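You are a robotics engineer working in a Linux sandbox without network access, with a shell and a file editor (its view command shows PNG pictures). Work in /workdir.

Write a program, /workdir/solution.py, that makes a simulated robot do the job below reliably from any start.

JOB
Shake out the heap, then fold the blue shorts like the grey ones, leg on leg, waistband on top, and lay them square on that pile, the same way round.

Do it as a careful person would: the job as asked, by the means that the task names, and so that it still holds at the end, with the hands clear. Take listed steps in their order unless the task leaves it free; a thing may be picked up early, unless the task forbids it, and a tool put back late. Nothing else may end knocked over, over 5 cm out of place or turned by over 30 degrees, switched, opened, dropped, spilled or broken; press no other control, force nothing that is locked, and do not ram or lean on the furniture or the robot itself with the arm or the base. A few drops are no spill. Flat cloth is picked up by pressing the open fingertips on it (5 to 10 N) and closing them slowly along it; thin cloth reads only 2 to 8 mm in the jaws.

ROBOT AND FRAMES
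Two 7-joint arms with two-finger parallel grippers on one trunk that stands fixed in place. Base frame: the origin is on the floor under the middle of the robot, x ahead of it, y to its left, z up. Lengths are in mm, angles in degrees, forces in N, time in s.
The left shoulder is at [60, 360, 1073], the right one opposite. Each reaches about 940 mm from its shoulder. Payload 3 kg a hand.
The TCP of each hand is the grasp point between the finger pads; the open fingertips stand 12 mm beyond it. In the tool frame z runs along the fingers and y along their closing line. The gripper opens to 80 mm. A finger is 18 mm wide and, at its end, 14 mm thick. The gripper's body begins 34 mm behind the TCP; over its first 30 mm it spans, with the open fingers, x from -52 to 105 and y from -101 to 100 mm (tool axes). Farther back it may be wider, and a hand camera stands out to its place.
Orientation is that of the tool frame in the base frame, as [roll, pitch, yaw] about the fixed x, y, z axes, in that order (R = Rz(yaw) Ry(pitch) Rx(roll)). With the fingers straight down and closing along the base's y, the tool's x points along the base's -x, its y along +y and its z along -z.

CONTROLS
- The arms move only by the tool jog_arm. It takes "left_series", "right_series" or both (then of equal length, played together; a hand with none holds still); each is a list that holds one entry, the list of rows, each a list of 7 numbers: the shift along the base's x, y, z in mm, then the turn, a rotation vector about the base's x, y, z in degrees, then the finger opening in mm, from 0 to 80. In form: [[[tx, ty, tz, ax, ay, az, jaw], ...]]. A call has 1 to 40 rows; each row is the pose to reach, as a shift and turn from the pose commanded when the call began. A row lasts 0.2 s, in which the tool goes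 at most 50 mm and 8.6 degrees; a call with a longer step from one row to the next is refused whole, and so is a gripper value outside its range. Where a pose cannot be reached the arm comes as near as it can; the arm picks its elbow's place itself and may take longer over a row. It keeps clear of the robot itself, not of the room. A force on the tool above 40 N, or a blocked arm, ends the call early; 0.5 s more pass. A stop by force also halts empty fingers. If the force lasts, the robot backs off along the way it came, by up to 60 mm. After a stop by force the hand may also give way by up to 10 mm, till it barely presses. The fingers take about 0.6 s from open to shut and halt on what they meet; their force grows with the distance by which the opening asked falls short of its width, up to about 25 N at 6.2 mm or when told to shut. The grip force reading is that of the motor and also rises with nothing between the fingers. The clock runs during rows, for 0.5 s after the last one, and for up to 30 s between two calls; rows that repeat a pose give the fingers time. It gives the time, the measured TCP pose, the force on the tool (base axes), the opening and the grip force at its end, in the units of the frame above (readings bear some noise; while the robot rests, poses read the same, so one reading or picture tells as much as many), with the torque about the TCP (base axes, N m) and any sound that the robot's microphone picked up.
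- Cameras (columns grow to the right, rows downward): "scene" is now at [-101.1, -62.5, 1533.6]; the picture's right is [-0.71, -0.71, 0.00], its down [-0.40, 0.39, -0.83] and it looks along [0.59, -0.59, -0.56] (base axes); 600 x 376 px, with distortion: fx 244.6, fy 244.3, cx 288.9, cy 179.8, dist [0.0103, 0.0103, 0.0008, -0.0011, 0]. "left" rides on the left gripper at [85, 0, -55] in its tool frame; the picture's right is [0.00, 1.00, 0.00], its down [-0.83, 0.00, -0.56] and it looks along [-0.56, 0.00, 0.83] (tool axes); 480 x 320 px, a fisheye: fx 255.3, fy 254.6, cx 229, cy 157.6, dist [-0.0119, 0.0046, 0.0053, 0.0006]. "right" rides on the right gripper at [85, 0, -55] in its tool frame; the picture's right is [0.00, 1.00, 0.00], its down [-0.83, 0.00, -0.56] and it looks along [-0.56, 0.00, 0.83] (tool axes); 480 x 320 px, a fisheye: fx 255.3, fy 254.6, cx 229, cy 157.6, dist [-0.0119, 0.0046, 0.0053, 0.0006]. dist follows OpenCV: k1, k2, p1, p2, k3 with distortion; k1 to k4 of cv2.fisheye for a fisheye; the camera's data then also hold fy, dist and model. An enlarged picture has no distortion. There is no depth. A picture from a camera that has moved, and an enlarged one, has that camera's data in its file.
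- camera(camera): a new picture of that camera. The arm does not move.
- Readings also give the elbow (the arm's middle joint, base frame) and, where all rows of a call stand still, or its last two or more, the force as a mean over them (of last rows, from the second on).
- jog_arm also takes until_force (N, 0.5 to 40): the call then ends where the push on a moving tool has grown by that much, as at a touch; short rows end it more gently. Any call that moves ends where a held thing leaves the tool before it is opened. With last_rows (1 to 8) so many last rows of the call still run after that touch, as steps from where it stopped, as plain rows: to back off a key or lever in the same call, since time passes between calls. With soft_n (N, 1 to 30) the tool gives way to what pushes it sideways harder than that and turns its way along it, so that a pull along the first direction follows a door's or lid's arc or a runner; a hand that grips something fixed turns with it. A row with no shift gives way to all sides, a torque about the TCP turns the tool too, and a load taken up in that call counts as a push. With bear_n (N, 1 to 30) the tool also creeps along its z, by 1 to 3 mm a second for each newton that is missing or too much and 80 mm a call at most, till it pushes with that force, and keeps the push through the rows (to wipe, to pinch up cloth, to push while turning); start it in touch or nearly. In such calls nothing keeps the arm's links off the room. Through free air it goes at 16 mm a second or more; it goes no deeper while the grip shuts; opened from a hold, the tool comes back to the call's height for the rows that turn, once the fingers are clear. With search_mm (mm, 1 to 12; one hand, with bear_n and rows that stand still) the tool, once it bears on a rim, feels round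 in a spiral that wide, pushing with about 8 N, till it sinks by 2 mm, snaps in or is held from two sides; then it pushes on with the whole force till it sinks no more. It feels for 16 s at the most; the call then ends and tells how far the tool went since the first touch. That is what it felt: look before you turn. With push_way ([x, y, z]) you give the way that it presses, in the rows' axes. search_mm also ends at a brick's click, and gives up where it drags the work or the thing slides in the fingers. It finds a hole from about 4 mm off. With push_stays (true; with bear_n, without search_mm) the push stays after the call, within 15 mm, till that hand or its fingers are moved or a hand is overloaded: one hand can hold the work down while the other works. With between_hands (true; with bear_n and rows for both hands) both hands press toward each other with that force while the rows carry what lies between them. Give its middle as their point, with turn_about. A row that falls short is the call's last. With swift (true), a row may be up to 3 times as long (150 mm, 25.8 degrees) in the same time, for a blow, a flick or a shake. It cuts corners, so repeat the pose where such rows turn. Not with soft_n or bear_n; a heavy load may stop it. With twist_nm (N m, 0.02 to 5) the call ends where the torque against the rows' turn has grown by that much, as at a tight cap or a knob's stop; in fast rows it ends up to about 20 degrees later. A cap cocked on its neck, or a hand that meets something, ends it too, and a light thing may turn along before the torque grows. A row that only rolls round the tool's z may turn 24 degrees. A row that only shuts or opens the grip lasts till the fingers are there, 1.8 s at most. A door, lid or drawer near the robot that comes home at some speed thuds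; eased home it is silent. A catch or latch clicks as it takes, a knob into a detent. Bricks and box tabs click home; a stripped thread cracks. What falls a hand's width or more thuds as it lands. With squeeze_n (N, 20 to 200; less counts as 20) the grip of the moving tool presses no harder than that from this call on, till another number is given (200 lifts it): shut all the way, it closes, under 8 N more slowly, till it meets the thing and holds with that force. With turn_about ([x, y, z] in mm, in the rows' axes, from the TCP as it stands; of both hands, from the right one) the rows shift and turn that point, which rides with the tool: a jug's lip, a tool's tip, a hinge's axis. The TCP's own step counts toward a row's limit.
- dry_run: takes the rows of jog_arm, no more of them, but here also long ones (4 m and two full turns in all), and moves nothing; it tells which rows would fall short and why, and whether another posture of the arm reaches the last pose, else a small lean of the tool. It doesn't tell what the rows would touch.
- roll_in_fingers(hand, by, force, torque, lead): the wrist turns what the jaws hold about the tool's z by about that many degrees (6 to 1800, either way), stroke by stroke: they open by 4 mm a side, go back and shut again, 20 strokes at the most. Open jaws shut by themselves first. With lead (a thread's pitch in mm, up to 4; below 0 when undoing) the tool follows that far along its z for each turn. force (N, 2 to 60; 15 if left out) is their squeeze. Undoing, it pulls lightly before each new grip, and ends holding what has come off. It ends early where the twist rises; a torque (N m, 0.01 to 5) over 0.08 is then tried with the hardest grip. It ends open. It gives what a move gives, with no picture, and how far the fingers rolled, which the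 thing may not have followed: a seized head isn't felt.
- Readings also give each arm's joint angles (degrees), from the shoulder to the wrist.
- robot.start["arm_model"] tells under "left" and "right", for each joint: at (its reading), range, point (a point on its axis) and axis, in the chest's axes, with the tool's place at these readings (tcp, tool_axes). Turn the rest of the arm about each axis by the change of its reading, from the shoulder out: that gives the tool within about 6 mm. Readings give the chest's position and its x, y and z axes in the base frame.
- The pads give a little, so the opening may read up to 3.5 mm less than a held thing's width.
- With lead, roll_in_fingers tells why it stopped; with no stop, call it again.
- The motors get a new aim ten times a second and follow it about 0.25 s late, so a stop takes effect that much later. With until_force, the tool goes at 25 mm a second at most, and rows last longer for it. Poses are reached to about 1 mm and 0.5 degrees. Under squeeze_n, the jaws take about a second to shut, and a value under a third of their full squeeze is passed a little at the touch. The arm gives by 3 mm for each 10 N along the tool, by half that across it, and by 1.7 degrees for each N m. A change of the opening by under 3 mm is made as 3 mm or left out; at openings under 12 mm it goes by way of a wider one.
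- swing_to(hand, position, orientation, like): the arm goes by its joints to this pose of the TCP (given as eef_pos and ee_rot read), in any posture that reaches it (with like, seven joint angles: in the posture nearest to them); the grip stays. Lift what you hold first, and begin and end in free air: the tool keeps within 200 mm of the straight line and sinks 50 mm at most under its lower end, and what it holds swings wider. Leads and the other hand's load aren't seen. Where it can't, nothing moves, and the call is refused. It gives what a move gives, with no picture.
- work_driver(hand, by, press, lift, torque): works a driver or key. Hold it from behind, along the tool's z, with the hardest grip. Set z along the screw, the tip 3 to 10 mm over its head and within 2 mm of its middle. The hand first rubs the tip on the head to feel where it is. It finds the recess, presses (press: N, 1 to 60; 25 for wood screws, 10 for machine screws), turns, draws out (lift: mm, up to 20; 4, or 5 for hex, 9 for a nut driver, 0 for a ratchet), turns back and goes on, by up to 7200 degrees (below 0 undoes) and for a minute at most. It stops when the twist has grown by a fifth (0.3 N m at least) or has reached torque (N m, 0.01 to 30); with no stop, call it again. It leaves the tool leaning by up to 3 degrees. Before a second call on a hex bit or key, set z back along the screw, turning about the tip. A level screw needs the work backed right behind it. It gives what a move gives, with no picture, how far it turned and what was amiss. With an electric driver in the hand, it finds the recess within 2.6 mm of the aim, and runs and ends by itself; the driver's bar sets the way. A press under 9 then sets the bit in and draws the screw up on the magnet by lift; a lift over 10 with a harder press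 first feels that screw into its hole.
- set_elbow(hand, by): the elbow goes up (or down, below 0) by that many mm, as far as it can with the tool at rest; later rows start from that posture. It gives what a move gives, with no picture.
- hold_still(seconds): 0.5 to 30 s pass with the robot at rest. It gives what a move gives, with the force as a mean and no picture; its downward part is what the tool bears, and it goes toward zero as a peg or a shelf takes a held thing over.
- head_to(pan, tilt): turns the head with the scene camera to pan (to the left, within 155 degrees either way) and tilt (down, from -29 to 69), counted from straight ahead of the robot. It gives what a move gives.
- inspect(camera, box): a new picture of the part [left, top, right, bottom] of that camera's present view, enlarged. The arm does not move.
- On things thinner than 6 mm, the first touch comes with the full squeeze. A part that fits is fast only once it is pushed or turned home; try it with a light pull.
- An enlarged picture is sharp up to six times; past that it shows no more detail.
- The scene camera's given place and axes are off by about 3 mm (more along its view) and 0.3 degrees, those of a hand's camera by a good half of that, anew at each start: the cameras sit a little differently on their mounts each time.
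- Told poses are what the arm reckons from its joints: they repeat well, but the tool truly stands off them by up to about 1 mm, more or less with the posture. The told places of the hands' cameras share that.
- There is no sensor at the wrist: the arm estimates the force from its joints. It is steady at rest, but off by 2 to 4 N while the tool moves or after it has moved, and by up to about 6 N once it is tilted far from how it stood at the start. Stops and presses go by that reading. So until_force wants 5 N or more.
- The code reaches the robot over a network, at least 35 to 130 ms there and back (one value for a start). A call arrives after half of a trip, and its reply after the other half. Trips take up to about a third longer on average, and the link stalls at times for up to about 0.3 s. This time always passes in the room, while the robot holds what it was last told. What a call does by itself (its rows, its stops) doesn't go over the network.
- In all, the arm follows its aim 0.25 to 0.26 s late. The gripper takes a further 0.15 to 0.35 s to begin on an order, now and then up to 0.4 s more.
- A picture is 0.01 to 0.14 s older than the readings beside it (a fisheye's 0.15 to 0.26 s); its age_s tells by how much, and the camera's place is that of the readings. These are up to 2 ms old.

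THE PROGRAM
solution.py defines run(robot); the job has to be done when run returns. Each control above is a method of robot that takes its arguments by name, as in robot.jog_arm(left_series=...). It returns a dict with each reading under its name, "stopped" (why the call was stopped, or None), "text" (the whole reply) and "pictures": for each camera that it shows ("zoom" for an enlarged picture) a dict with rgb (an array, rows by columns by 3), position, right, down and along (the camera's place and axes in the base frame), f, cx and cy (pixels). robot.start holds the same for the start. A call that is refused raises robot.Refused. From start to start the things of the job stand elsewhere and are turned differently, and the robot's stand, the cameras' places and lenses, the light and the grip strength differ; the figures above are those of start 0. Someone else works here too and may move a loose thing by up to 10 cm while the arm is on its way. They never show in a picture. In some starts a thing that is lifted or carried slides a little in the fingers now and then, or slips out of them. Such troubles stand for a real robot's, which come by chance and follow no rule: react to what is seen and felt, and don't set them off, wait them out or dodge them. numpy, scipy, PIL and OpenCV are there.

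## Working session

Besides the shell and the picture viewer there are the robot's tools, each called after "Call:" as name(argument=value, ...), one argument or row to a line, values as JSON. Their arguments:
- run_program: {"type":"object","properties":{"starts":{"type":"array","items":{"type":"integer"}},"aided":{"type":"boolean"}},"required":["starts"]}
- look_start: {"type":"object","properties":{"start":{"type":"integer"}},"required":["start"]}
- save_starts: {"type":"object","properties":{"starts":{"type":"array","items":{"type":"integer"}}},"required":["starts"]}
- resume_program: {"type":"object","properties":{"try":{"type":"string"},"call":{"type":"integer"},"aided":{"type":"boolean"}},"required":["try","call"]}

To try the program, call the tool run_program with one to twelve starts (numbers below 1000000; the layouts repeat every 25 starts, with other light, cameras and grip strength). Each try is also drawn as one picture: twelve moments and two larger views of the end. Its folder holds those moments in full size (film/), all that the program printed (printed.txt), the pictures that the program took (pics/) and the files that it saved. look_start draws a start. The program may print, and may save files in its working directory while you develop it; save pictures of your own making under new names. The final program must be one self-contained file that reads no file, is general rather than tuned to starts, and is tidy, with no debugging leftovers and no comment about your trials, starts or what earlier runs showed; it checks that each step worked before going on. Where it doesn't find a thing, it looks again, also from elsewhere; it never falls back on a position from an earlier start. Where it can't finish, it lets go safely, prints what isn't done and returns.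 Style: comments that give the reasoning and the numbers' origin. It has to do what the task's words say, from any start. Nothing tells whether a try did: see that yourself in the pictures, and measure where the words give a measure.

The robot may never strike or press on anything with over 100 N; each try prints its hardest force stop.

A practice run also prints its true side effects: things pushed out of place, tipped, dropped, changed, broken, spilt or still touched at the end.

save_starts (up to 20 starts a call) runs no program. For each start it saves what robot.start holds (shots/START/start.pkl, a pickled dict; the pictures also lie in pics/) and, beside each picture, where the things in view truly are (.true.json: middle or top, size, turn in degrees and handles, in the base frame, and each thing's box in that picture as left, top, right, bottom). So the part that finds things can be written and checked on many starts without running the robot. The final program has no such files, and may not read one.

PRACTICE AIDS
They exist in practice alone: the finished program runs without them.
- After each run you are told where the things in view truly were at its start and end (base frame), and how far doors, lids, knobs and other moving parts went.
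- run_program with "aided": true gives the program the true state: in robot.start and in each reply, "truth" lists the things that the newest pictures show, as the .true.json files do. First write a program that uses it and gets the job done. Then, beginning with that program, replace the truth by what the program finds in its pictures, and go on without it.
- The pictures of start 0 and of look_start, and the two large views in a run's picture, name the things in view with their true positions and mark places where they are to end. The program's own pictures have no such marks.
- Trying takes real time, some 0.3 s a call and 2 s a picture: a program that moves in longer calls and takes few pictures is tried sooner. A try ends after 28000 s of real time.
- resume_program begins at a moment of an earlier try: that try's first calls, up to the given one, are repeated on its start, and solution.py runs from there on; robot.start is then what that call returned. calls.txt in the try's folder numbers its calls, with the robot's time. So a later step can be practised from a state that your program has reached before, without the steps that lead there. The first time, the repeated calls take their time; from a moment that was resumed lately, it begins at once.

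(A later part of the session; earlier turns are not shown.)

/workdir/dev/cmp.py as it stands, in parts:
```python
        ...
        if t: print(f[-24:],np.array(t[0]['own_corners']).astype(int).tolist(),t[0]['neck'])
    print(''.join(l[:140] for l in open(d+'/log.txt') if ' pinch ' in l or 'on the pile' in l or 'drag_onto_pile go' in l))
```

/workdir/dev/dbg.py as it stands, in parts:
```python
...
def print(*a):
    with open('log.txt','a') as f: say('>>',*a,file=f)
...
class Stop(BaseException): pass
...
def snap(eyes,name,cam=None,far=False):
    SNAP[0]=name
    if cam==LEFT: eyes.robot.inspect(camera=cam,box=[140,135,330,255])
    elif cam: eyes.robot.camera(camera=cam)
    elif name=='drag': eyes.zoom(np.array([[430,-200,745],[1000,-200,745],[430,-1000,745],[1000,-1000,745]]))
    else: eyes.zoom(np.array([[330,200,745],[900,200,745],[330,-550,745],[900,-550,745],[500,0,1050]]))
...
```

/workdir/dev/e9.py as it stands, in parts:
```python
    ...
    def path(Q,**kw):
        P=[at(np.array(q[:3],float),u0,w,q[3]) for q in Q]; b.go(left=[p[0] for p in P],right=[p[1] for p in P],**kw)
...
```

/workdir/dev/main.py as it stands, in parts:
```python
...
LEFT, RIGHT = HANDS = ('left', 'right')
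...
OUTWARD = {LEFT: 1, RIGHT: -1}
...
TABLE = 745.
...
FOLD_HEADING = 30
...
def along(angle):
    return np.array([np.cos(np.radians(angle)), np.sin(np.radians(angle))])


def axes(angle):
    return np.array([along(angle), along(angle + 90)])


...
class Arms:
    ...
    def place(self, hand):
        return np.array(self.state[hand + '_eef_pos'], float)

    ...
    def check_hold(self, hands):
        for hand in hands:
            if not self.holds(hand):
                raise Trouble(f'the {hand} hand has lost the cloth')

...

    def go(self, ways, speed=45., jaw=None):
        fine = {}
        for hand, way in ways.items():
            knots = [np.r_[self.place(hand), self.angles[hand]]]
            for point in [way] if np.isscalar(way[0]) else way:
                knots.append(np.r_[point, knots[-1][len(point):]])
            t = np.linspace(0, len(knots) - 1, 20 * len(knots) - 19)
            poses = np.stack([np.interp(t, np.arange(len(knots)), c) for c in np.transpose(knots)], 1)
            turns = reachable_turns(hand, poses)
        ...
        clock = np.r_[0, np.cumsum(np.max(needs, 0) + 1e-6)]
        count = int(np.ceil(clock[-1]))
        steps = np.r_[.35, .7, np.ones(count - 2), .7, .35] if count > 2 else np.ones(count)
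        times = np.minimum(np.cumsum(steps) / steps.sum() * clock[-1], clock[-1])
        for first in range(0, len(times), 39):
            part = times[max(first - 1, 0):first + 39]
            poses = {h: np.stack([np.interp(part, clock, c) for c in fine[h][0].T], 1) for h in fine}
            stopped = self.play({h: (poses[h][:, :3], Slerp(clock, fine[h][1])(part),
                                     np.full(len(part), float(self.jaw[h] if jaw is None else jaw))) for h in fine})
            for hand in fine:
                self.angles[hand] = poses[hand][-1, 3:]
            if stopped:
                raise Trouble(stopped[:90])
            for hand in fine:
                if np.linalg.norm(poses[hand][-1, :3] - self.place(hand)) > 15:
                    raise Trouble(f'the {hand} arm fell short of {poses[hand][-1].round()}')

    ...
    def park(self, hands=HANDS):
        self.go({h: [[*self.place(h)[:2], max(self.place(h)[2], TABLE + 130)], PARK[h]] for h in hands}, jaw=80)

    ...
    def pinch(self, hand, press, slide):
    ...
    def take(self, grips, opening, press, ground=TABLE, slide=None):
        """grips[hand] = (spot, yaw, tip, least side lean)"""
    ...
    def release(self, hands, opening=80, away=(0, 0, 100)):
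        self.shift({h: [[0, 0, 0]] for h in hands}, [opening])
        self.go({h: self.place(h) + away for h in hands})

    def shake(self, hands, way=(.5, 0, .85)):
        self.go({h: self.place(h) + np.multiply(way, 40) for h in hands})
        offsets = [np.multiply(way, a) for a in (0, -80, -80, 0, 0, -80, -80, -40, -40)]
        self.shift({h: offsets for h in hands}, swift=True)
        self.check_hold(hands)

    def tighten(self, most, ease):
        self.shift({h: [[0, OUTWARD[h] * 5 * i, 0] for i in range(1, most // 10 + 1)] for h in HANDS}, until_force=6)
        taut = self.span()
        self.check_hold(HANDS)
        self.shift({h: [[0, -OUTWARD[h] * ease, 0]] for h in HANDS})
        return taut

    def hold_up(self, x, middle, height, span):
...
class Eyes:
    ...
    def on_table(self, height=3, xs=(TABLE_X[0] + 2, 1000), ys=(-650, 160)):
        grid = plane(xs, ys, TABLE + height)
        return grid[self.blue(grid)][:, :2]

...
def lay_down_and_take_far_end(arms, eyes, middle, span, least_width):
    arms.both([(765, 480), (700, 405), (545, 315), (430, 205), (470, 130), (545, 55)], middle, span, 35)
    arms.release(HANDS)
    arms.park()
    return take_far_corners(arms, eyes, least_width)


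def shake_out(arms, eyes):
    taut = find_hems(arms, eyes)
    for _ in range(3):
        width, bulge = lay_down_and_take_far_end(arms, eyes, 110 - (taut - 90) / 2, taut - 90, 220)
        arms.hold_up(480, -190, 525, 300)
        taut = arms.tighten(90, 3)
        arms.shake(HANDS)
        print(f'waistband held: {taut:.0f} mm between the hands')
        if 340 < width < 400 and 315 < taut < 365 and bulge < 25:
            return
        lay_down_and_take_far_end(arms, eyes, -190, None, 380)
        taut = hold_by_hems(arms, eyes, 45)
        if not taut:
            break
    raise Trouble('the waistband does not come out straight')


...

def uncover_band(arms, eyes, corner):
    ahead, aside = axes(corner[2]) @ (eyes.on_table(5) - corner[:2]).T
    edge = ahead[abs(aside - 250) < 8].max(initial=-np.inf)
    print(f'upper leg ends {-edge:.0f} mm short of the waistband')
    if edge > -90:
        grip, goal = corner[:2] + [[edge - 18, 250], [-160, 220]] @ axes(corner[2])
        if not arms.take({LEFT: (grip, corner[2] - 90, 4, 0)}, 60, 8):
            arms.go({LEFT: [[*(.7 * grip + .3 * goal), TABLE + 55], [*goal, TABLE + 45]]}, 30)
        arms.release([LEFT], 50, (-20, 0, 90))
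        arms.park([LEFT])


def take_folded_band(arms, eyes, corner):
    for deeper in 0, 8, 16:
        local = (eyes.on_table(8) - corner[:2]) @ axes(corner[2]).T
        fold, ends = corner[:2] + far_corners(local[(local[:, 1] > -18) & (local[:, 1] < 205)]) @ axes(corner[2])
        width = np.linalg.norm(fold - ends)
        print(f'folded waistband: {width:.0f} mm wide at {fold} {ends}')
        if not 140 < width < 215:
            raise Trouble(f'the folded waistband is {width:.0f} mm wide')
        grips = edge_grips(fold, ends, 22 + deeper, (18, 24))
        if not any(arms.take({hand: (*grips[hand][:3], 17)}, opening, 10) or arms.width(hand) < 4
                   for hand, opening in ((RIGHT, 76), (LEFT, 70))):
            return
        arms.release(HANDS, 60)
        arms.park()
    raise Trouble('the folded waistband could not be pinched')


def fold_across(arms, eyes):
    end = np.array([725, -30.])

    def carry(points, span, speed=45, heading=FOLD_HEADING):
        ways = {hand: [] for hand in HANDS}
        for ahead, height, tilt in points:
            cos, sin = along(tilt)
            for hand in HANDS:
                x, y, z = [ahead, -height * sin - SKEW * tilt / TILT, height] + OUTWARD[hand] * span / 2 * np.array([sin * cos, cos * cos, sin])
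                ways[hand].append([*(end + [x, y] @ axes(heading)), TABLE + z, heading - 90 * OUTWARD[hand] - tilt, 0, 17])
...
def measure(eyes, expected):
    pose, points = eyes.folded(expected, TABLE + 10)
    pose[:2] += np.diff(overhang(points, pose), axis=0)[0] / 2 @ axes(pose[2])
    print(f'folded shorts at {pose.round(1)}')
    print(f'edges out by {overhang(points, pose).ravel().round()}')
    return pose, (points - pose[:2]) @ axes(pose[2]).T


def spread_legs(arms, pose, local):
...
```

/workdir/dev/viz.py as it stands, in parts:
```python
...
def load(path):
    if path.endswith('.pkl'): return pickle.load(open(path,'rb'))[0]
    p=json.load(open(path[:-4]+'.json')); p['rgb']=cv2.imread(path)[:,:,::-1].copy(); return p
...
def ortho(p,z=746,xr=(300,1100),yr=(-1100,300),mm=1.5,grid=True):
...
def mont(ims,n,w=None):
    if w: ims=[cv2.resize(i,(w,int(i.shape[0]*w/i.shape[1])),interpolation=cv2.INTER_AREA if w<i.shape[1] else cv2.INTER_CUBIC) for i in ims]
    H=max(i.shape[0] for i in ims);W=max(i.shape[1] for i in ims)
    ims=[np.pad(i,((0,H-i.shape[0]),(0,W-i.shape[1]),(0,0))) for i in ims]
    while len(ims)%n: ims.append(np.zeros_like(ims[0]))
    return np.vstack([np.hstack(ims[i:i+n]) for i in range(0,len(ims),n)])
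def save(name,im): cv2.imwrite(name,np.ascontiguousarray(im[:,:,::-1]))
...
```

View /workdir/v1.png

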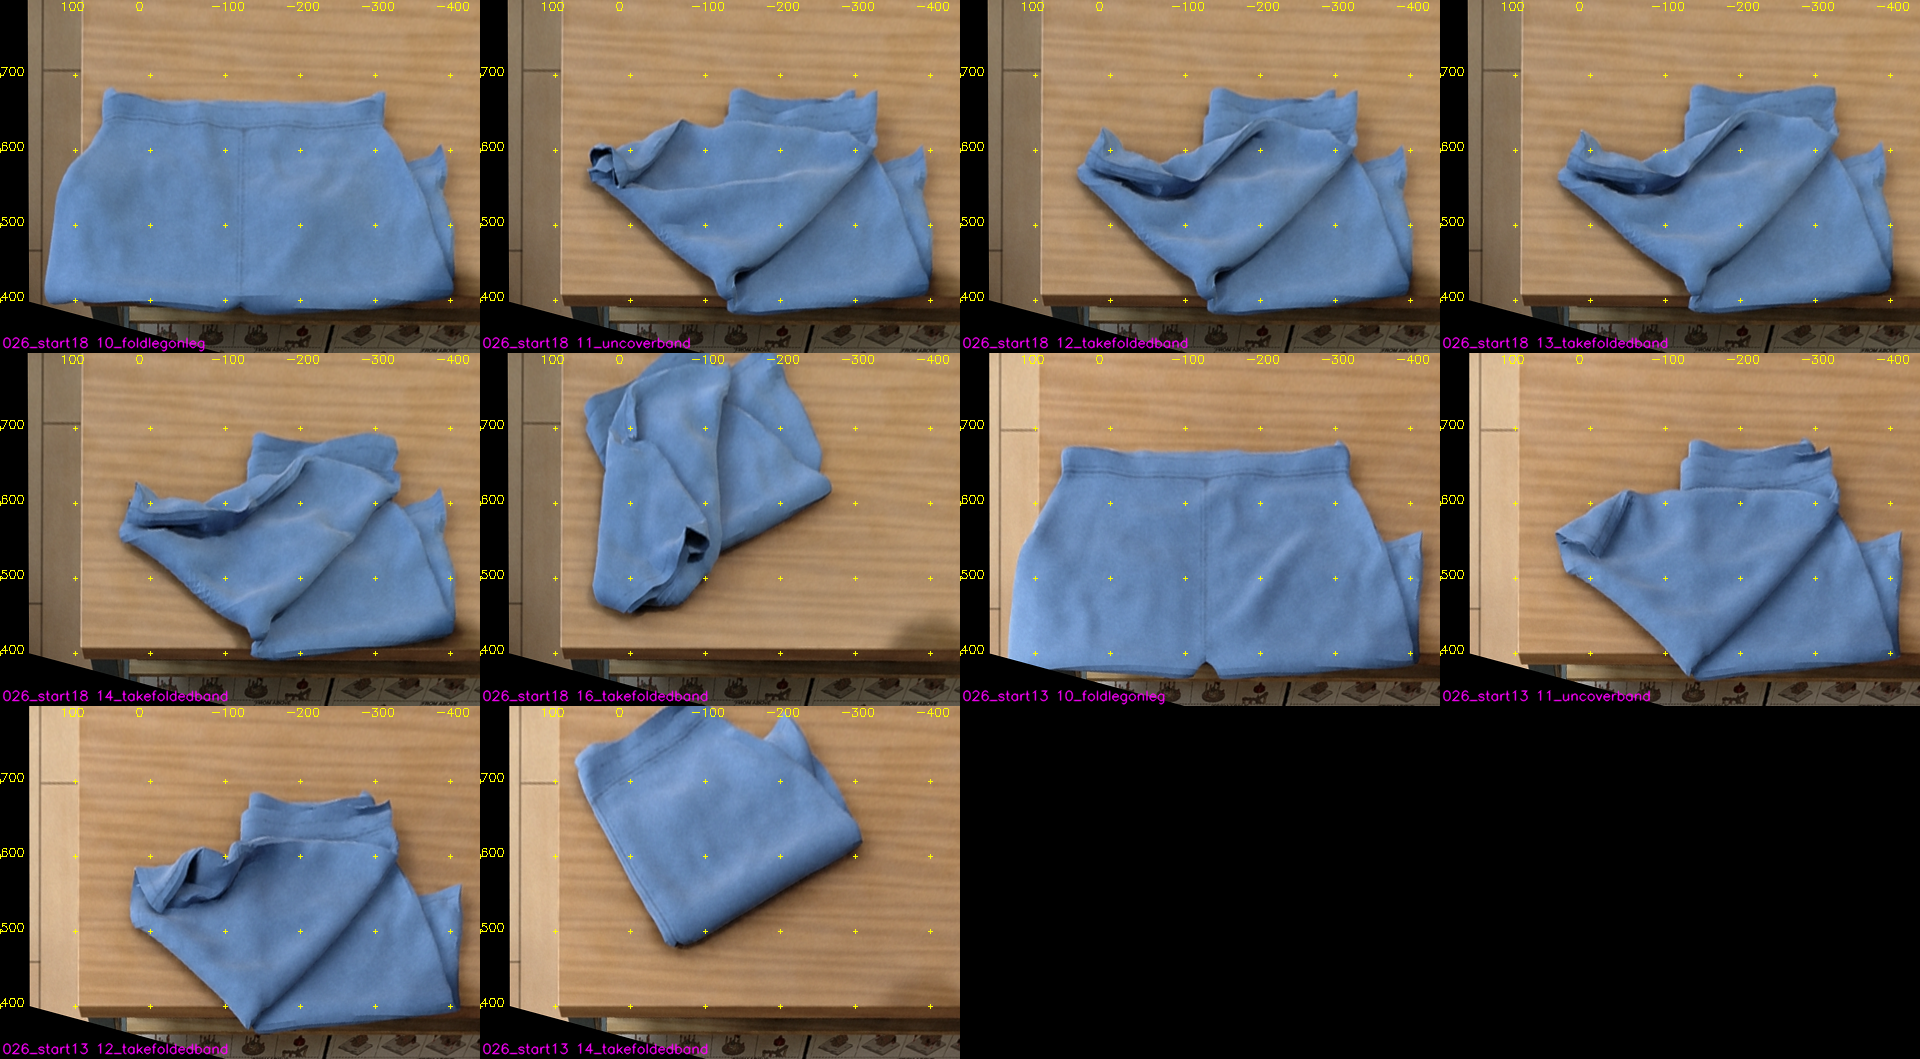

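```bash
cd /workdir && python3 - <<'E'
import sys,re; sys.path.insert(0,'dev')
from viz import *
ims=[]
for d in sorted(glob.glob('runs/025_start*')+glob.glob('runs/026_start*'),key=lambda d:[int(x) for x in re.findall(r'\d+',d)]):
    a=sorted(glob.glob(d+'/p_*_uncoverband.pkl')); b=sorted(glob.glob(d+'/p_*_takefoldedband.pkl'))
    if not a or not b: continue
    L=open(d+'/log.txt').read(); w=re.findall(r'uncover_band pinch.* w([\d.]+)',L)
    for f in a[0],b[0]:
        im=ortho(load(f),752,(380,740),(-420,120),540/316,grid=False)
        cv2.putText(im,d[5:]+' '+(w[-1] if w else '-'),(2,12),0,.45,(255,0,255),1,cv2.LINE_AA); ims.append(im)
save('v1.png',mont(ims,6))
E
```

```text
(no output)
```

View /workdir/v1.png

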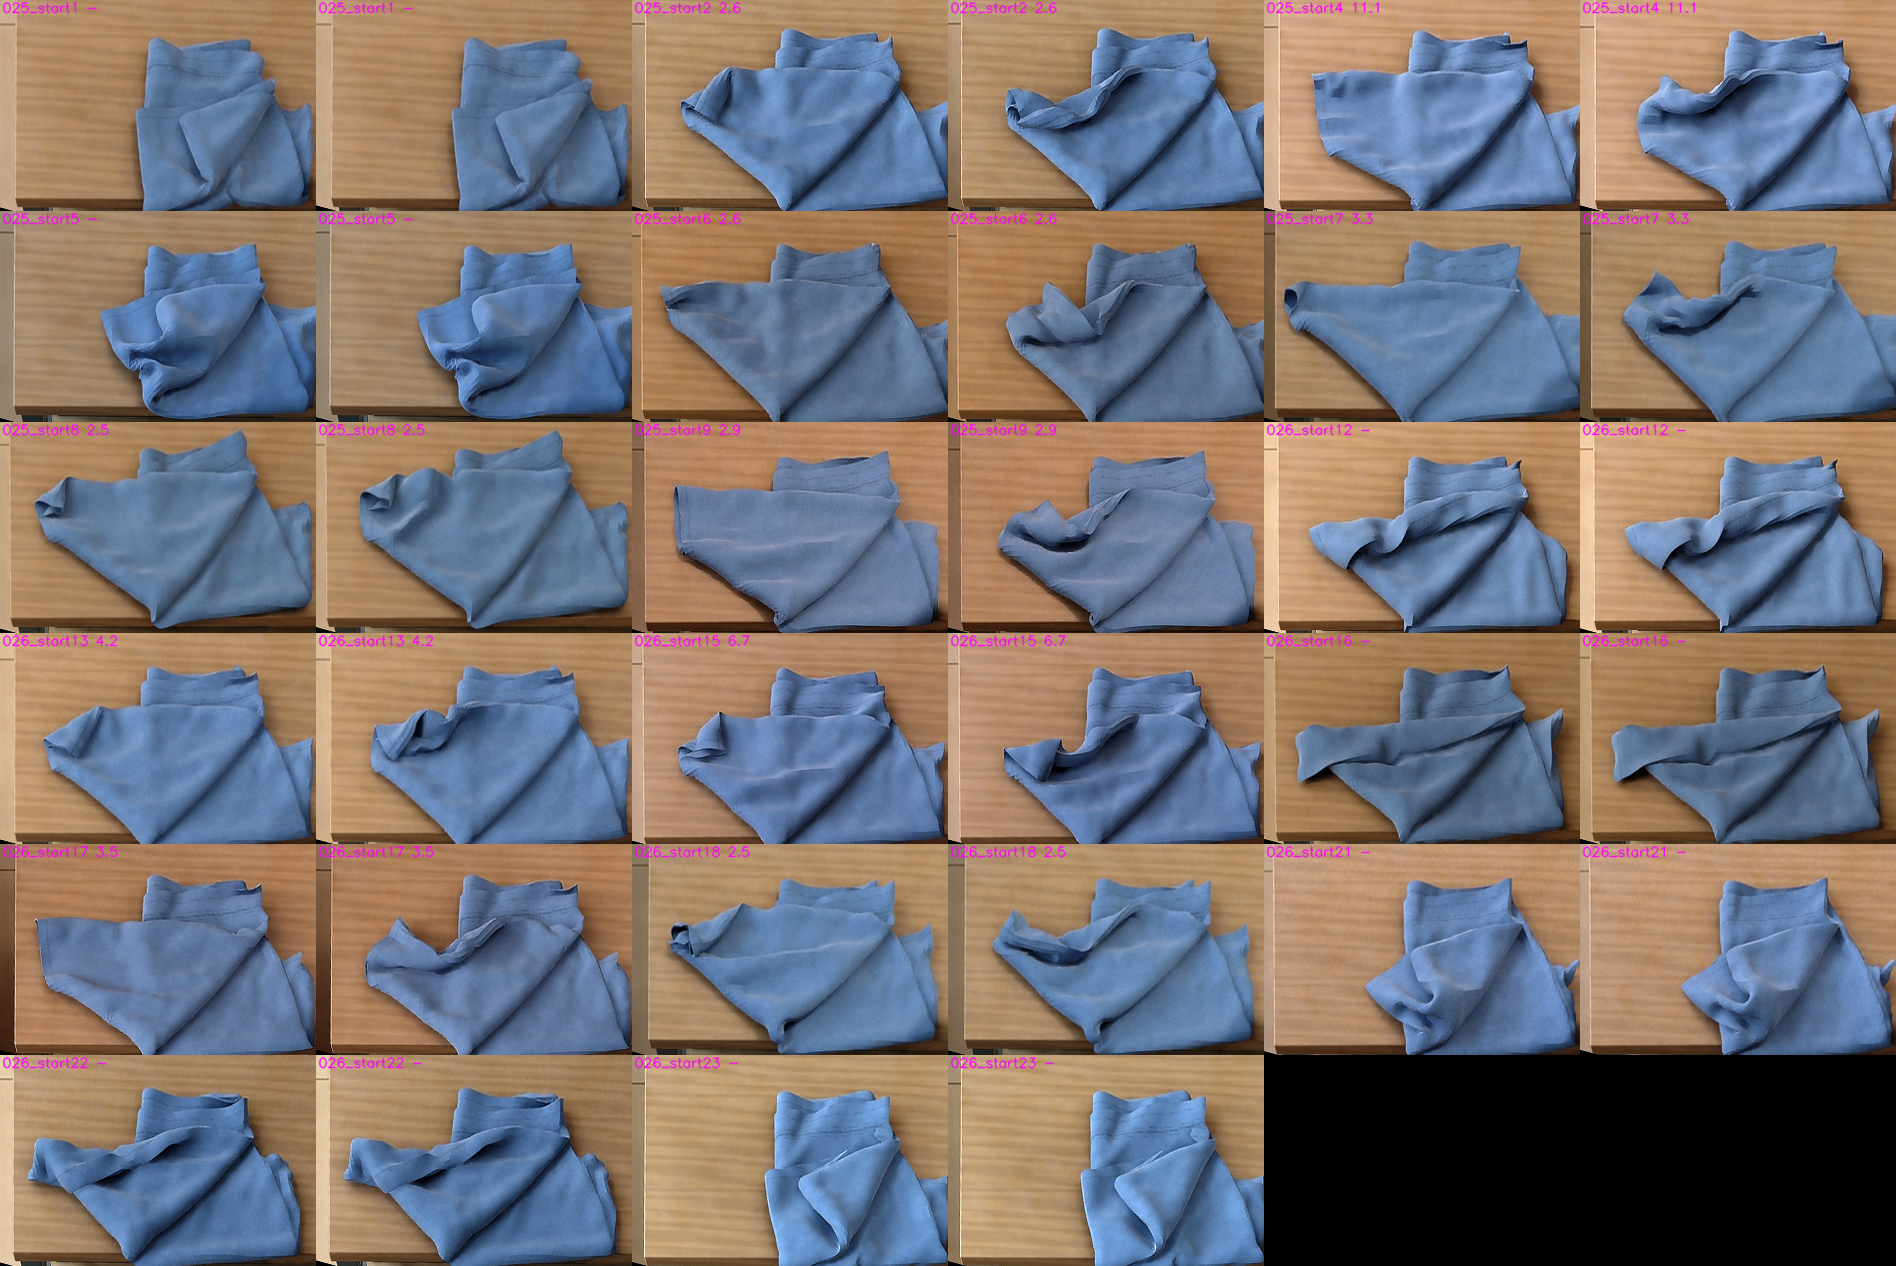

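```bash
cd /workdir && cp dev/main.py dev/main26.py && python3 - <<'E'
s=open('dev/main.py').read()
def rep(a,b):
    global s
    assert s.count(a)==1,(a,s.count(a)); s=s.replace(a,b)
rep("def go(self, ways, speed=45., jaw=None):","def go(self, ways, speed=45., jaw=None, **options):")
rep("if jaw is None else jaw))) for h in fine})","if jaw is None else jaw))) for h in fine}, **options)")
rep('''        arms.hold_up(480, -190, 525, 300)
        taut = arms.tighten(90, 3)
        arms.shake(HANDS)
        print(f'waistband held: {taut:.0f} mm between the hands')
        if 340 < width < 400 and 315 < taut < 365 and bulge < 25:
            return
        lay_down_and_take_far_end(arms, eyes, -190, None, 380)
''','''        if width < 480:
            arms.hold_up(480, -190, 525, 300)
            taut = arms.tighten(90, 3)
            arms.shake(HANDS)
            print(f'waistband held: {taut:.0f} mm between the hands')
            if 340 < width < 400 and 315 < taut < 365 and bulge < 25:
                return
            lay_down_and_take_far_end(arms, eyes, -190, None, 380)
''')
a=s.index('def uncover_band'); b=s.index('def take_folded_band')
s=s[:a]+'''def uncover_band(arms, eyes, corner):
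    for inset in 18, 26:
        ahead, aside = axes(corner[2]) @ (eyes.on_table(5) - corner[:2]).T
        edge = ahead[abs(aside - 228) < 8].max(initial=-np.inf)
        print(f'upper leg ends {-edge:.0f} mm short of the waistband')
        if edge < -80:
            return
        grip, goal = corner[:2] + [[edge - inset, 228], [-175, 205]] @ axes(corner[2])
        if not arms.take({LEFT: (grip, corner[2] - 90, 4, 0)}, 60, 8):
            arms.go({LEFT: [[*(.7 * grip + .3 * goal), TABLE + 55], [*goal, TABLE + 45]]}, 30)
        arms.release([LEFT], 50, (-20, 0, 90))
        arms.park([LEFT])


'''+s[b:]
rep("end = np.array([725, -30.])","end = np.array([692, -42.])")
open('dev/main.py','w').write(s)
E
cat > dev/v27.py <<'E'
K=[0]
def variant(k):
    K[0]=k%12; return {}
def gate(tag,m,t):
    if tag=='take_heap' and t>100: raise Stop('restart')
    if tag in('hold_by_hems','hang_and_trail') and t>185: raise Stop('slow')
END=np.array([692,-42.]); N=[0]
def carry(arms,points,span,T,speed=45,**o):
    ways={h:[] for h in HANDS}
    for ahead,height,share in points:
        cos,sin=along(T*share)
        for h in HANDS:
            x,y,z=[ahead,-height*sin-25*share,height]+OUTWARD[h]*span/2*np.array([sin*cos,cos*cos,sin])
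            ways[h].append([*(END+[x,y]@axes(30)),TABLE+z,30-90*OUTWARD[h]-T*share,0,17])
    arms.go(ways,speed,**o); arms.check_hold(HANDS)
def lay(arms,eyes,span,V,T):
    c=lambda p,s=45,**o: carry(arms,p,span,T,s,**o)
    c([(-180,525,1)])
    arms.shake(HANDS,(*(.5*along(30)),.85))
    if V==4:
        c([(100,535,1),(-90,370,.7)],105,swift=True); c([(-200,300,.25),(-335,250,0)],30)
    else:
        c([(105,525,1),(105,470,1),(105,520,1)] if V in(1,2) else [(105,520 if V else 505,1)],45)
        c([[(105,440,1),(55,380,.85),(-130,300,.3),(-335,250,0)],
           [(45,450,1),(-15,385,.85),(-155,305,.3),(-335,250,0)],
           [(10,455,1),(-230,300,.15),(-335,250,0)]][min(V,2)],30)
    print('lay',V,T); snap(eyes,f'lay{V}t{T}')
def fold_across(arms,eyes):
    arms.go({h: arms.place(h) + [-30, 0, 115] for h in HANDS})
    span = np.linalg.norm((arms.place(LEFT) - arms.place(RIGHT))[:2]) - 4
    arms.go({h: [520, -110 + OUTWARD[h] * span / 2, TABLE + 525, -90 * OUTWARD[h], 0, 17] for h in HANDS})
    span = arms.tighten(40, 3) - 6
    print(f'folded waistband held: {span:.0f} mm between the hands')
    i=0
    while N[0]==0 and i<10 and arms.state['t']<325:
        j=(3*K[0]+i)%10; lay(arms,eyes,span,j%5,[7,12][j%2]); i+=1
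    N[0]+=1; V,T=[2,1,3][K[0]%3],[8,11][K[0]//3%2]
    lay(arms,eyes,span,V,T)
    carry(arms,[(-245,230,0),(-180,205,0),(-95,145,0),(-25,70,0),(0,28,0)],span,T,25)
    arms.release(HANDS, 50, (*(20 * along(FOLD_HEADING)), 90))
    arms.park([LEFT])
    return np.r_[END + [-105, -35] @ axes(FOLD_HEADING), FOLD_HEADING]
def drag_onto_pile(arms,eyes,expected):
    pose,local=measure(eyes,expected)
    if 250<np.ptp(local[:,1])<300:
        spread_legs(arms,pose,local); pose,local=measure(eyes,pose)
    if arms.state['t']<385:
        arms.park([RIGHT])
        take_folded_band(arms,eyes,np.r_[expected[:2]+[127,-57]@axes(30),30]); print('refold grip ok')
        arms.go({h: arms.place(h) + [-30, 0, 115] for h in HANDS}); snap(eyes,'refold')
E
cat dev/main.py dev/dbg.py dev/v27.py > solution.py; rm -f /tmp/mock/*; python3 dev/mock.py 0 7 2>&1 | tail -30; grep -n 'lay \|carry\|snap' /tmp/mock/log.txt | head -40 | cut -c1-120
```

```text
t 395.6 []
total 395.6000000000003 179
t 301.6 []
total 301.60000000000025 137
122:110 241.8 lay go l:[554, -146, 1278] F[0, 0, 0] w5.0 r:[607, -272, 1262] F[0, 0, 0] w5.0 
123:111 242.6 lay shake l:[571, -136, 1312] F[0, 0, 0] w5.0 r:[625, -262, 1296] F[0, 0, 0] w5.0 
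124:112 245.0 lay shake l:[554, -146, 1278] F[0, 0, 0] w5.0 r:[607, -272, 1262] F[0, 0, 0] w5.0 
125:113 247.6 lay go l:[799, -1, 1258] F[0, 0, 0] w5.0 r:[853, -127, 1242] F[0, 0, 0] w5.0 
126:114 252.6 lay go l:[367, -150, 995] F[0, 0, 0] w5.0 r:[436, -269, 995] F[0, 0, 0] w5.0 
127:>> lay 0 7
129:116 255.4 lay go l:[582, -184, 1284] F[0, 0, 0] w5.0 r:[624, -312, 1256] F[0, 0, 0] w5.0 
130:117 256.2 lay shake l:[600, -174, 1318] F[0, 0, 0] w5.0 r:[641, -302, 1290] F[0, 0, 0] w5.0 
131:118 258.6 lay shake l:[582, -184, 1284] F[0, 0, 0] w5.0 r:[624, -312, 1256] F[0, 0, 0] w5.0 
132:119 261.8 lay go l:[829, -41, 1279] F[0, 0, 0] w5.0 r:[870, -169, 1251] F[0, 0, 0] w5.0 
133:120 266.8 lay go l:[367, -150, 995] F[0, 0, 0] w5.0 r:[436, -269, 995] F[0, 0, 0] w5.0 
134:>> lay 1 12
136:122 269.4 lay go l:[554, -146, 1278] F[0, 0, 0] w5.0 r:[607, -272, 1262] F[0, 0, 0] w5.0 
137:123 270.2 lay shake l:[571, -136, 1312] F[0, 0, 0] w5.0 r:[625, -262, 1296] F[0, 0, 0] w5.0 
138:124 272.6 lay shake l:[554, -146, 1278] F[0, 0, 0] w5.0 r:[607, -272, 1262] F[0, 0, 0] w5.0 
139:125 275.6 lay go l:[800, -3, 1273] F[0, 0, 0] w5.0 r:[854, -129, 1257] F[0, 0, 0] w5.0 
140:126 280.4 lay go l:[367, -150, 995] F[0, 0, 0] w5.0 r:[436, -269, 995] F[0, 0, 0] w5.0 
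141:>> lay 2 7
143:128 283.2 lay go l:[582, -184, 1284] F[0, 0, 0] w5.0 r:[624, -312, 1256] F[0, 0, 0] w5.0 
144:129 284.0 lay shake l:[600, -174, 1318] F[0, 0, 0] w5.0 r:[641, -302, 1290] F[0, 0, 0] w5.0 
145:130 286.4 lay shake l:[582, -184, 1284] F[0, 0, 0] w5.0 r:[624, -312, 1256] F[0, 0, 0] w5.0 
146:131 289.0 lay go l:[829, -41, 1279] F[0, 0, 0] w5.0 r:[870, -169, 1251] F[0, 0, 0] w5.0 
147:132 293.8 lay go l:[367, -150, 995] F[0, 0, 0] w5.0 r:[436, -269, 995] F[0, 0, 0] w5.0 
148:>> lay 3 12
150:134 296.4 lay go l:[554, -146, 1278] F[0, 0, 0] w5.0 r:[607, -272, 1262] F[0, 0, 0] w5.0 
151:135 297.2 lay shake l:[571, -136, 1312] F[0, 0, 0] w5.0 r:[625, -262, 1296] F[0, 0, 0] w5.0 
152:136 299.6 lay shake l:[554, -146, 1278] F[0, 0, 0] w5.0 r:[607, -272, 1262] F[0, 0, 0] w5.0 
153:137 303.2 lay go l:[609, -67, 1121] F[0, 0, 0] w5.0 r:[668, -192, 1109] F[0, 0, 0] w5.0 
154:138 306.2 lay go l:[367, -150, 995] F[0, 0, 0] w5.0 r:[436, -269, 995] F[0, 0, 0] w5.0 
155:>> lay 4 7
157:140 309.0 lay go l:[582, -184, 1284] F[0, 0, 0] w5.0 r:[624, -312, 1256] F[0, 0, 0] w5.0 
158:141 309.8 lay shake l:[600, -174, 1318] F[0, 0, 0] w5.0 r:[641, -302, 1290] F[0, 0, 0] w5.0 
159:142 312.2 lay shake l:[582, -184, 1284] F[0, 0, 0] w5.0 r:[624, -312, 1256] F[0, 0, 0] w5.0 
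160:143 314.8 lay go l:[827, -38, 1264] F[0, 0, 0] w5.0 r:[869, -166, 1236] F[0, 0, 0] w5.0 
161:144 319.8 lay go l:[367, -150, 995] F[0, 0, 0] w5.0 r:[436, -269, 995] F[0, 0, 0] w5.0 
162:>> lay 0 12
164:146 322.4 lay go l:[554, -146, 1278] F[0, 0, 0] w5.0 r:[607, -272, 1262] F[0, 0, 0] w5.0 
165:147 323.2 lay shake l:[571, -136, 1312] F[0, 0, 0] w5.0 r:[625, -262, 1296] F[0, 0, 0] w5.0 
166:148 325.6 lay shake l:[554, -146, 1278] F[0, 0, 0] w5.0 r:[607, -272, 1262] F[0, 0, 0] w5.0 
167:149 328.6 lay go l:[800, -3, 1273] F[0, 0, 0] w5.0 r:[854, -129, 1257] F[0, 0, 0] w5.0 
```

```bash
cd /workdir && nproc && (cat dev/main.py dev/dbg.py dev/v27.py; echo "
def gate(tag,m,t):
    if t>8: raise Stop('short')") > solution.py
```

```text
2
```

Call:
run_program(
  starts=[0],
  aided=true,
)

```text
start 0: the program ran to its end; ended at 10 s after 5 calls; force stops 0; side effects: none; picture: runs/027_start0/film.png
truly, at the start (base frame, mm): blue shorts middle [632.0, -355.0, 778.0], its own corners (two of the hem, then the upper outer ends) [[583.0, -344.0, 746.0], [589.0, -461.0, 746.0], [697.0, -476.0, 748.0], [724.0, -326.0, 748.0]], the middle of its top edge [652.0, -431.0, 746.0], 18% lying open; folded grey shorts middle [623.0, -720.0, 769.0], turned -83.0 degrees
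truly, at the end (base frame, mm): blue shorts middle [632.0, -355.0, 778.0], its own corners (two of the hem, then the upper outer ends) [[583.0, -344.0, 746.0], [589.0, -461.0, 746.0], [697.0, -476.0, 748.0], [724.0, -326.0, 748.0]], the middle of its top edge [652.0, -431.0, 746.0], 18% lying open
t 10.4 ['STOP short']
```

Call:
run_program(
  starts=[1],
  aided=true,
)

```text
start 1: the program ran to its end; ended at 10 s after 5 calls; force stops 0; side effects: none; picture: runs/028_start1/film.png
truly, at the start (base frame, mm): blue shorts middle [632.0, -355.0, 778.0], its own corners (two of the hem, then the upper outer ends) [[583.0, -344.0, 746.0], [589.0, -461.0, 746.0], [697.0, -476.0, 748.0], [724.0, -326.0, 748.0]], the middle of its top edge [652.0, -431.0, 746.0], 18% lying open
truly, at the end (base frame, mm): blue shorts middle [632.0, -355.0, 778.0], its own corners (two of the hem, then the upper outer ends) [[583.0, -344.0, 746.0], [589.0, -461.0, 746.0], [697.0, -476.0, 748.0], [724.0, -326.0, 748.0]], the middle of its top edge [652.0, -431.0, 746.0], 18% lying open
t 10.2 ['STOP short']
```

```bash
cd /workdir; ls -l --time-style=full-iso runs/027*/p_01* runs/028*/p_01* runs/027*/log.txt runs/028*/log.txt runs/027*/film.png runs/028*/film.png; cat dev/main.py dev/dbg.py dev/v27.py > solution.py
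```

```text
-rw-r--r-- 1 agent agent 1184903 1970-01-01 00:00:00.000000000 +0000 runs/027_start0/film.png
-rw-r--r-- 1 agent agent     585 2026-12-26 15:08:46.009872740 +0000 runs/027_start0/log.txt
-rw-r--r-- 1 agent agent  679589 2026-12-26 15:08:33.919638332 +0000 runs/027_start0/p_01_run.pkl
-rw-r--r-- 1 agent agent 1176837 1970-01-01 00:00:00.000000000 +0000 runs/028_start1/film.png
-rw-r--r-- 1 agent agent     586 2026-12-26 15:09:57.077755971 +0000 runs/028_start1/log.txt
-rw-r--r-- 1 agent agent  679273 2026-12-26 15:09:44.594447233 +0000 runs/028_start1/p_01_run.pkl
```

Call:
run_program(
  starts=[25,26,27,28,29,30,31,32,33,34,35,36],
  aided=true,
)

```text
start 25: the program ran to its end; ended at 116 s after 44 calls; force stops 0; side effects: none; picture: runs/029_start25/film.png
truly, at the start (base frame, mm): blue shorts middle [632.0, -355.0, 778.0], its own corners (two of the hem, then the upper outer ends) [[583.0, -344.0, 746.0], [589.0, -461.0, 746.0], [697.0, -476.0, 748.0], [724.0, -326.0, 748.0]], the middle of its top edge [652.0, -431.0, 746.0], 18% lying open; folded grey shorts middle [623.0, -720.0, 769.0], turned -83.0 degrees; folded grey shorts middle [619.0, -727.0, 753.0], turned -86.0 degrees
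truly, at the end (base frame, mm): blue shorts middle [643.0, -202.0, 782.0], its own corners (two of the hem, then the upper outer ends) [[510.0, -192.0, 755.0], [649.0, -159.0, 843.0], [650.0, -166.0, 868.0], [706.0, -127.0, 758.0]], the middle of its top edge [695.0, -196.0, 805.0], 16% lying open; folded grey shorts middle [623.0, -720.0, 769.0], turned -83.0 degrees; folded grey shorts middle [619.0, -727.0, 753.0], turned -86.0 degrees
t 115.8 ['trouble: the right hand has lost the cloth', 'STOP restart']

start 26: the program ran to its end; ended at 396 s after 164 calls; force stops 0; side effects: wash shorts is still touched; picture: runs/029_start26/film.png
truly, at the start (base frame, mm): blue shorts middle [632.0, -355.0, 778.0], its own corners (two of the hem, then the upper outer ends) [[583.0, -344.0, 746.0], [589.0, -461.0, 746.0], [697.0, -476.0, 748.0], [724.0, -326.0, 748.0]], the middle of its top edge [652.0, -431.0, 746.0], 18% lying open
truly, at the end (base frame, mm): blue shorts middle [634.0, -122.0, 784.0], its own corners (two of the hem, then the upper outer ends) [[772.0, -227.0, 757.0], [741.0, -242.0, 751.0], [741.0, -130.0, 902.0], [749.0, -106.0, 877.0]], the middle of its top edge [668.0, 8.0, 853.0], 26% lying open
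t 396.0 []

start 27: the program ran to its end; ended at 402 s after 178 calls; force stops 0; side effects: wash shorts is still touched; picture: runs/029_start27/film.png
truly, at the start (base frame, mm): blue shorts middle [632.0, -355.0, 778.0], its own corners (two of the hem, then the upper outer ends) [[583.0, -344.0, 746.0], [589.0, -461.0, 746.0], [697.0, -476.0, 748.0], [724.0, -326.0, 748.0]], the middle of its top edge [652.0, -431.0, 746.0], 18% lying open
truly, at the end (base frame, mm): blue shorts middle [619.0, -97.0, 779.0], its own corners (two of the hem, then the upper outer ends) [[757.0, -169.0, 748.0], [743.0, -223.0, 759.0], [735.0, -116.0, 876.0], [737.0, -20.0, 796.0]], the middle of its top edge [660.0, 42.0, 875.0], 28% lying open
t 402.1 []

start 28: the program ran to its end; ended at 400 s after 170 calls; force stops 0; side effects: wash shorts is still touched; picture: runs/029_start28/film.png
truly, at the start (base frame, mm): blue shorts middle [632.0, -355.0, 778.0], its own corners (two of the hem, then the upper outer ends) [[583.0, -344.0, 746.0], [589.0, -461.0, 746.0], [697.0, -476.0, 748.0], [724.0, -326.0, 748.0]], the middle of its top edge [652.0, -431.0, 746.0], 18% lying open
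truly, at the end (base frame, mm): blue shorts middle [633.0, -112.0, 780.0], its own corners (two of the hem, then the upper outer ends) [[793.0, -207.0, 757.0], [748.0, -222.0, 757.0], [733.0, -136.0, 895.0], [721.0, -106.0, 870.0]], the middle of its top edge [671.0, 12.0, 883.0], 25% lying open
t 399.4 []

start 29: the program ran to its end; ended at 110 s after 44 calls; force stops 0; side effects: none; picture: runs/029_start29/film.png
truly, at the start (base frame, mm): blue shorts middle [632.0, -355.0, 778.0], its own corners (two of the hem, then the upper outer ends) [[583.0, -344.0, 746.0], [589.0, -461.0, 746.0], [697.0, -476.0, 748.0], [724.0, -326.0, 748.0]], the middle of its top edge [652.0, -431.0, 746.0], 18% lying open; folded grey shorts middle [655.0, -696.0, 769.0], turned -91.0 degrees; folded grey shorts middle [649.0, -702.0, 753.0], turned -94.0 degrees
truly, at the end (base frame, mm): blue shorts middle [608.0, -172.0, 775.0], its own corners (two of the hem, then the upper outer ends) [[597.0, -221.0, 746.0], [763.0, -228.0, 748.0], [770.0, -131.0, 757.0], [492.0, -118.0, 747.0]], the middle of its top edge [596.0, -101.0, 746.0], 23% lying open; folded grey shorts middle [655.0, -696.0, 769.0], turned -91.0 degrees; folded grey shorts middle [649.0, -702.0, 753.0], turned -94.0 degrees
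t 109.8 ['trouble: the right hand has lost the cloth', 'STOP restart']

start 30: the program ran to its end; ended at 383 s after 164 calls; force stops 0; side effects: wash shorts is still touched; picture: runs/029_start30/film.png
truly, at the start (base frame, mm): blue shorts middle [632.0, -355.0, 778.0], its own corners (two of the hem, then the upper outer ends) [[583.0, -344.0, 746.0], [589.0, -461.0, 746.0], [697.0, -476.0, 748.0], [724.0, -326.0, 748.0]], the middle of its top edge [652.0, -431.0, 746.0], 18% lying open
truly, at the end (base frame, mm): blue shorts middle [625.0, -113.0, 782.0], its own corners (two of the hem, then the upper outer ends) [[758.0, -255.0, 760.0], [721.0, -197.0, 752.0], [723.0, -118.0, 889.0], [720.0, -81.0, 865.0]], the middle of its top edge [666.0, 41.0, 886.0], 26% lying open
t 383.4 []

start 31: the program ran to its end; ended at 188 s after 84 calls; force stops 0; side effects: wash shorts is still touched; picture: runs/029_start31/film.png
truly, at the start (base frame, mm): blue shorts middle [632.0, -355.0, 778.0], its own corners (two of the hem, then the upper outer ends) [[583.0, -344.0, 746.0], [589.0, -461.0, 746.0], [697.0, -476.0, 748.0], [724.0, -326.0, 748.0]], the middle of its top edge [652.0, -431.0, 746.0], 18% lying open
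truly, at the end (base frame, mm): blue shorts middle [599.0, -79.0, 1175.0], its own corners (two of the hem, then the upper outer ends) [[565.0, -76.0, 773.0], [591.0, -45.0, 1455.0], [589.0, -91.0, 1455.0], [713.0, -164.0, 1121.0]], the middle of its top edge [653.0, -136.0, 1300.0], 9% lying open
t 187.6 ['STOP slow']

start 32: the program ran to its end; ended at 380 s after 158 calls; force stops 0; side effects: none; picture: runs/029_start32/film.png
truly, at the start (base frame, mm): blue shorts middle [632.0, -355.0, 778.0], its own corners (two of the hem, then the upper outer ends) [[583.0, -344.0, 746.0], [589.0, -461.0, 746.0], [697.0, -476.0, 748.0], [724.0, -326.0, 748.0]], the middle of its top edge [652.0, -431.0, 746.0], 18% lying open
truly, at the end (base frame, mm): blue shorts middle [613.0, -132.0, 756.0], its own corners (two of the hem, then the upper outer ends) [[741.0, -211.0, 764.0], [725.0, -257.0, 757.0], [766.0, -102.0, 789.0], [759.0, -97.0, 749.0]], the middle of its top edge [693.0, 53.0, 762.0], 31% lying open; folded grey shorts middle [691.0, -703.0, 769.0], turned -76.0 degrees; folded grey shorts middle [687.0, -710.0, 753.0], turned -79.0 degrees
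t 379.7 ["trouble: the cloth at [767. -90.] is out of the right hand's reach", 'STOP restart']

start 33: the program ran to its end; ended at 383 s after 159 calls; force stops 0; side effects: wash shorts is still touched; picture: runs/029_start33/film.png
truly, at the start (base frame, mm): blue shorts middle [632.0, -355.0, 778.0], its own corners (two of the hem, then the upper outer ends) [[583.0, -344.0, 746.0], [589.0, -461.0, 746.0], [697.0, -476.0, 748.0], [724.0, -326.0, 748.0]], the middle of its top edge [652.0, -431.0, 746.0], 18% lying open; folded grey shorts middle [612.0, -717.0, 769.0], turned -77.0 degrees
truly, at the end (base frame, mm): blue shorts middle [624.0, -102.0, 783.0], its own corners (two of the hem, then the upper outer ends) [[758.0, -204.0, 752.0], [697.0, -227.0, 747.0], [739.0, -96.0, 901.0], [729.0, -88.0, 869.0]], the middle of its top edge [669.0, 54.0, 845.0], 27% lying open
t 383.2 []

start 34: the program ran to its end; ended at 109 s after 44 calls; force stops 0; side effects: none; picture: runs/029_start34/film.png
truly, at the start (base frame, mm): blue shorts middle [632.0, -355.0, 778.0], its own corners (two of the hem, then the upper outer ends) [[583.0, -344.0, 746.0], [589.0, -461.0, 746.0], [697.0, -476.0, 748.0], [724.0, -326.0, 748.0]], the middle of its top edge [652.0, -431.0, 746.0], 18% lying open
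truly, at the end (base frame, mm): blue shorts middle [619.0, -193.0, 783.0], its own corners (two of the hem, then the upper outer ends) [[673.0, -189.0, 751.0], [691.0, -203.0, 831.0], [653.0, -91.0, 747.0], [537.0, -170.0, 746.0]], the middle of its top edge [513.0, -166.0, 748.0], 15% lying open; folded grey shorts middle [610.0, -813.0, 769.0], turned -76.0 degrees; folded grey shorts middle [606.0, -820.0, 753.0], turned -79.0 degrees
t 109.3 ['trouble: the right hand has lost the cloth', 'STOP restart']

start 35: the program ran to its end; ended at 401 s after 164 calls; force stops 0; side effects: wash shorts is still touched; picture: runs/029_start35/film.png
truly, at the start (base frame, mm): blue shorts middle [632.0, -355.0, 778.0], its own corners (two of the hem, then the upper outer ends) [[583.0, -344.0, 746.0], [589.0, -461.0, 746.0], [697.0, -476.0, 748.0], [724.0, -326.0, 748.0]], the middle of its top edge [652.0, -431.0, 746.0], 18% lying open
truly, at the end (base frame, mm): blue shorts middle [627.0, -108.0, 782.0], its own corners (two of the hem, then the upper outer ends) [[752.0, -216.0, 749.0], [743.0, -251.0, 748.0], [742.0, -113.0, 891.0], [731.0, -95.0, 855.0]], the middle of its top edge [659.0, 42.0, 866.0], 27% lying open
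t 401.2 []

start 36: the program ran to its end; ended at 387 s after 164 calls; force stops 0; side effects: wash shorts is still touched; picture: runs/029_start36/film.png
truly, at the start (base frame, mm): blue shorts middle [632.0, -355.0, 778.0], its own corners (two of the hem, then the upper outer ends) [[583.0, -344.0, 746.0], [589.0, -461.0, 746.0], [697.0, -476.0, 748.0], [724.0, -326.0, 748.0]], the middle of its top edge [652.0, -431.0, 746.0], 18% lying open; folded grey shorts middle [607.0, -729.0, 769.0], turned -99.0 degrees; folded grey shorts middle [600.0, -734.0, 753.0], turned -102.0 degrees
truly, at the end (base frame, mm): blue shorts middle [614.0, -68.0, 792.0], its own corners (two of the hem, then the upper outer ends) [[769.0, -171.0, 760.0], [558.0, -68.0, 787.0], [730.0, -121.0, 890.0], [713.0, -91.0, 875.0]], the middle of its top edge [671.0, 23.0, 883.0], 26% lying open
t 387.2 []
```

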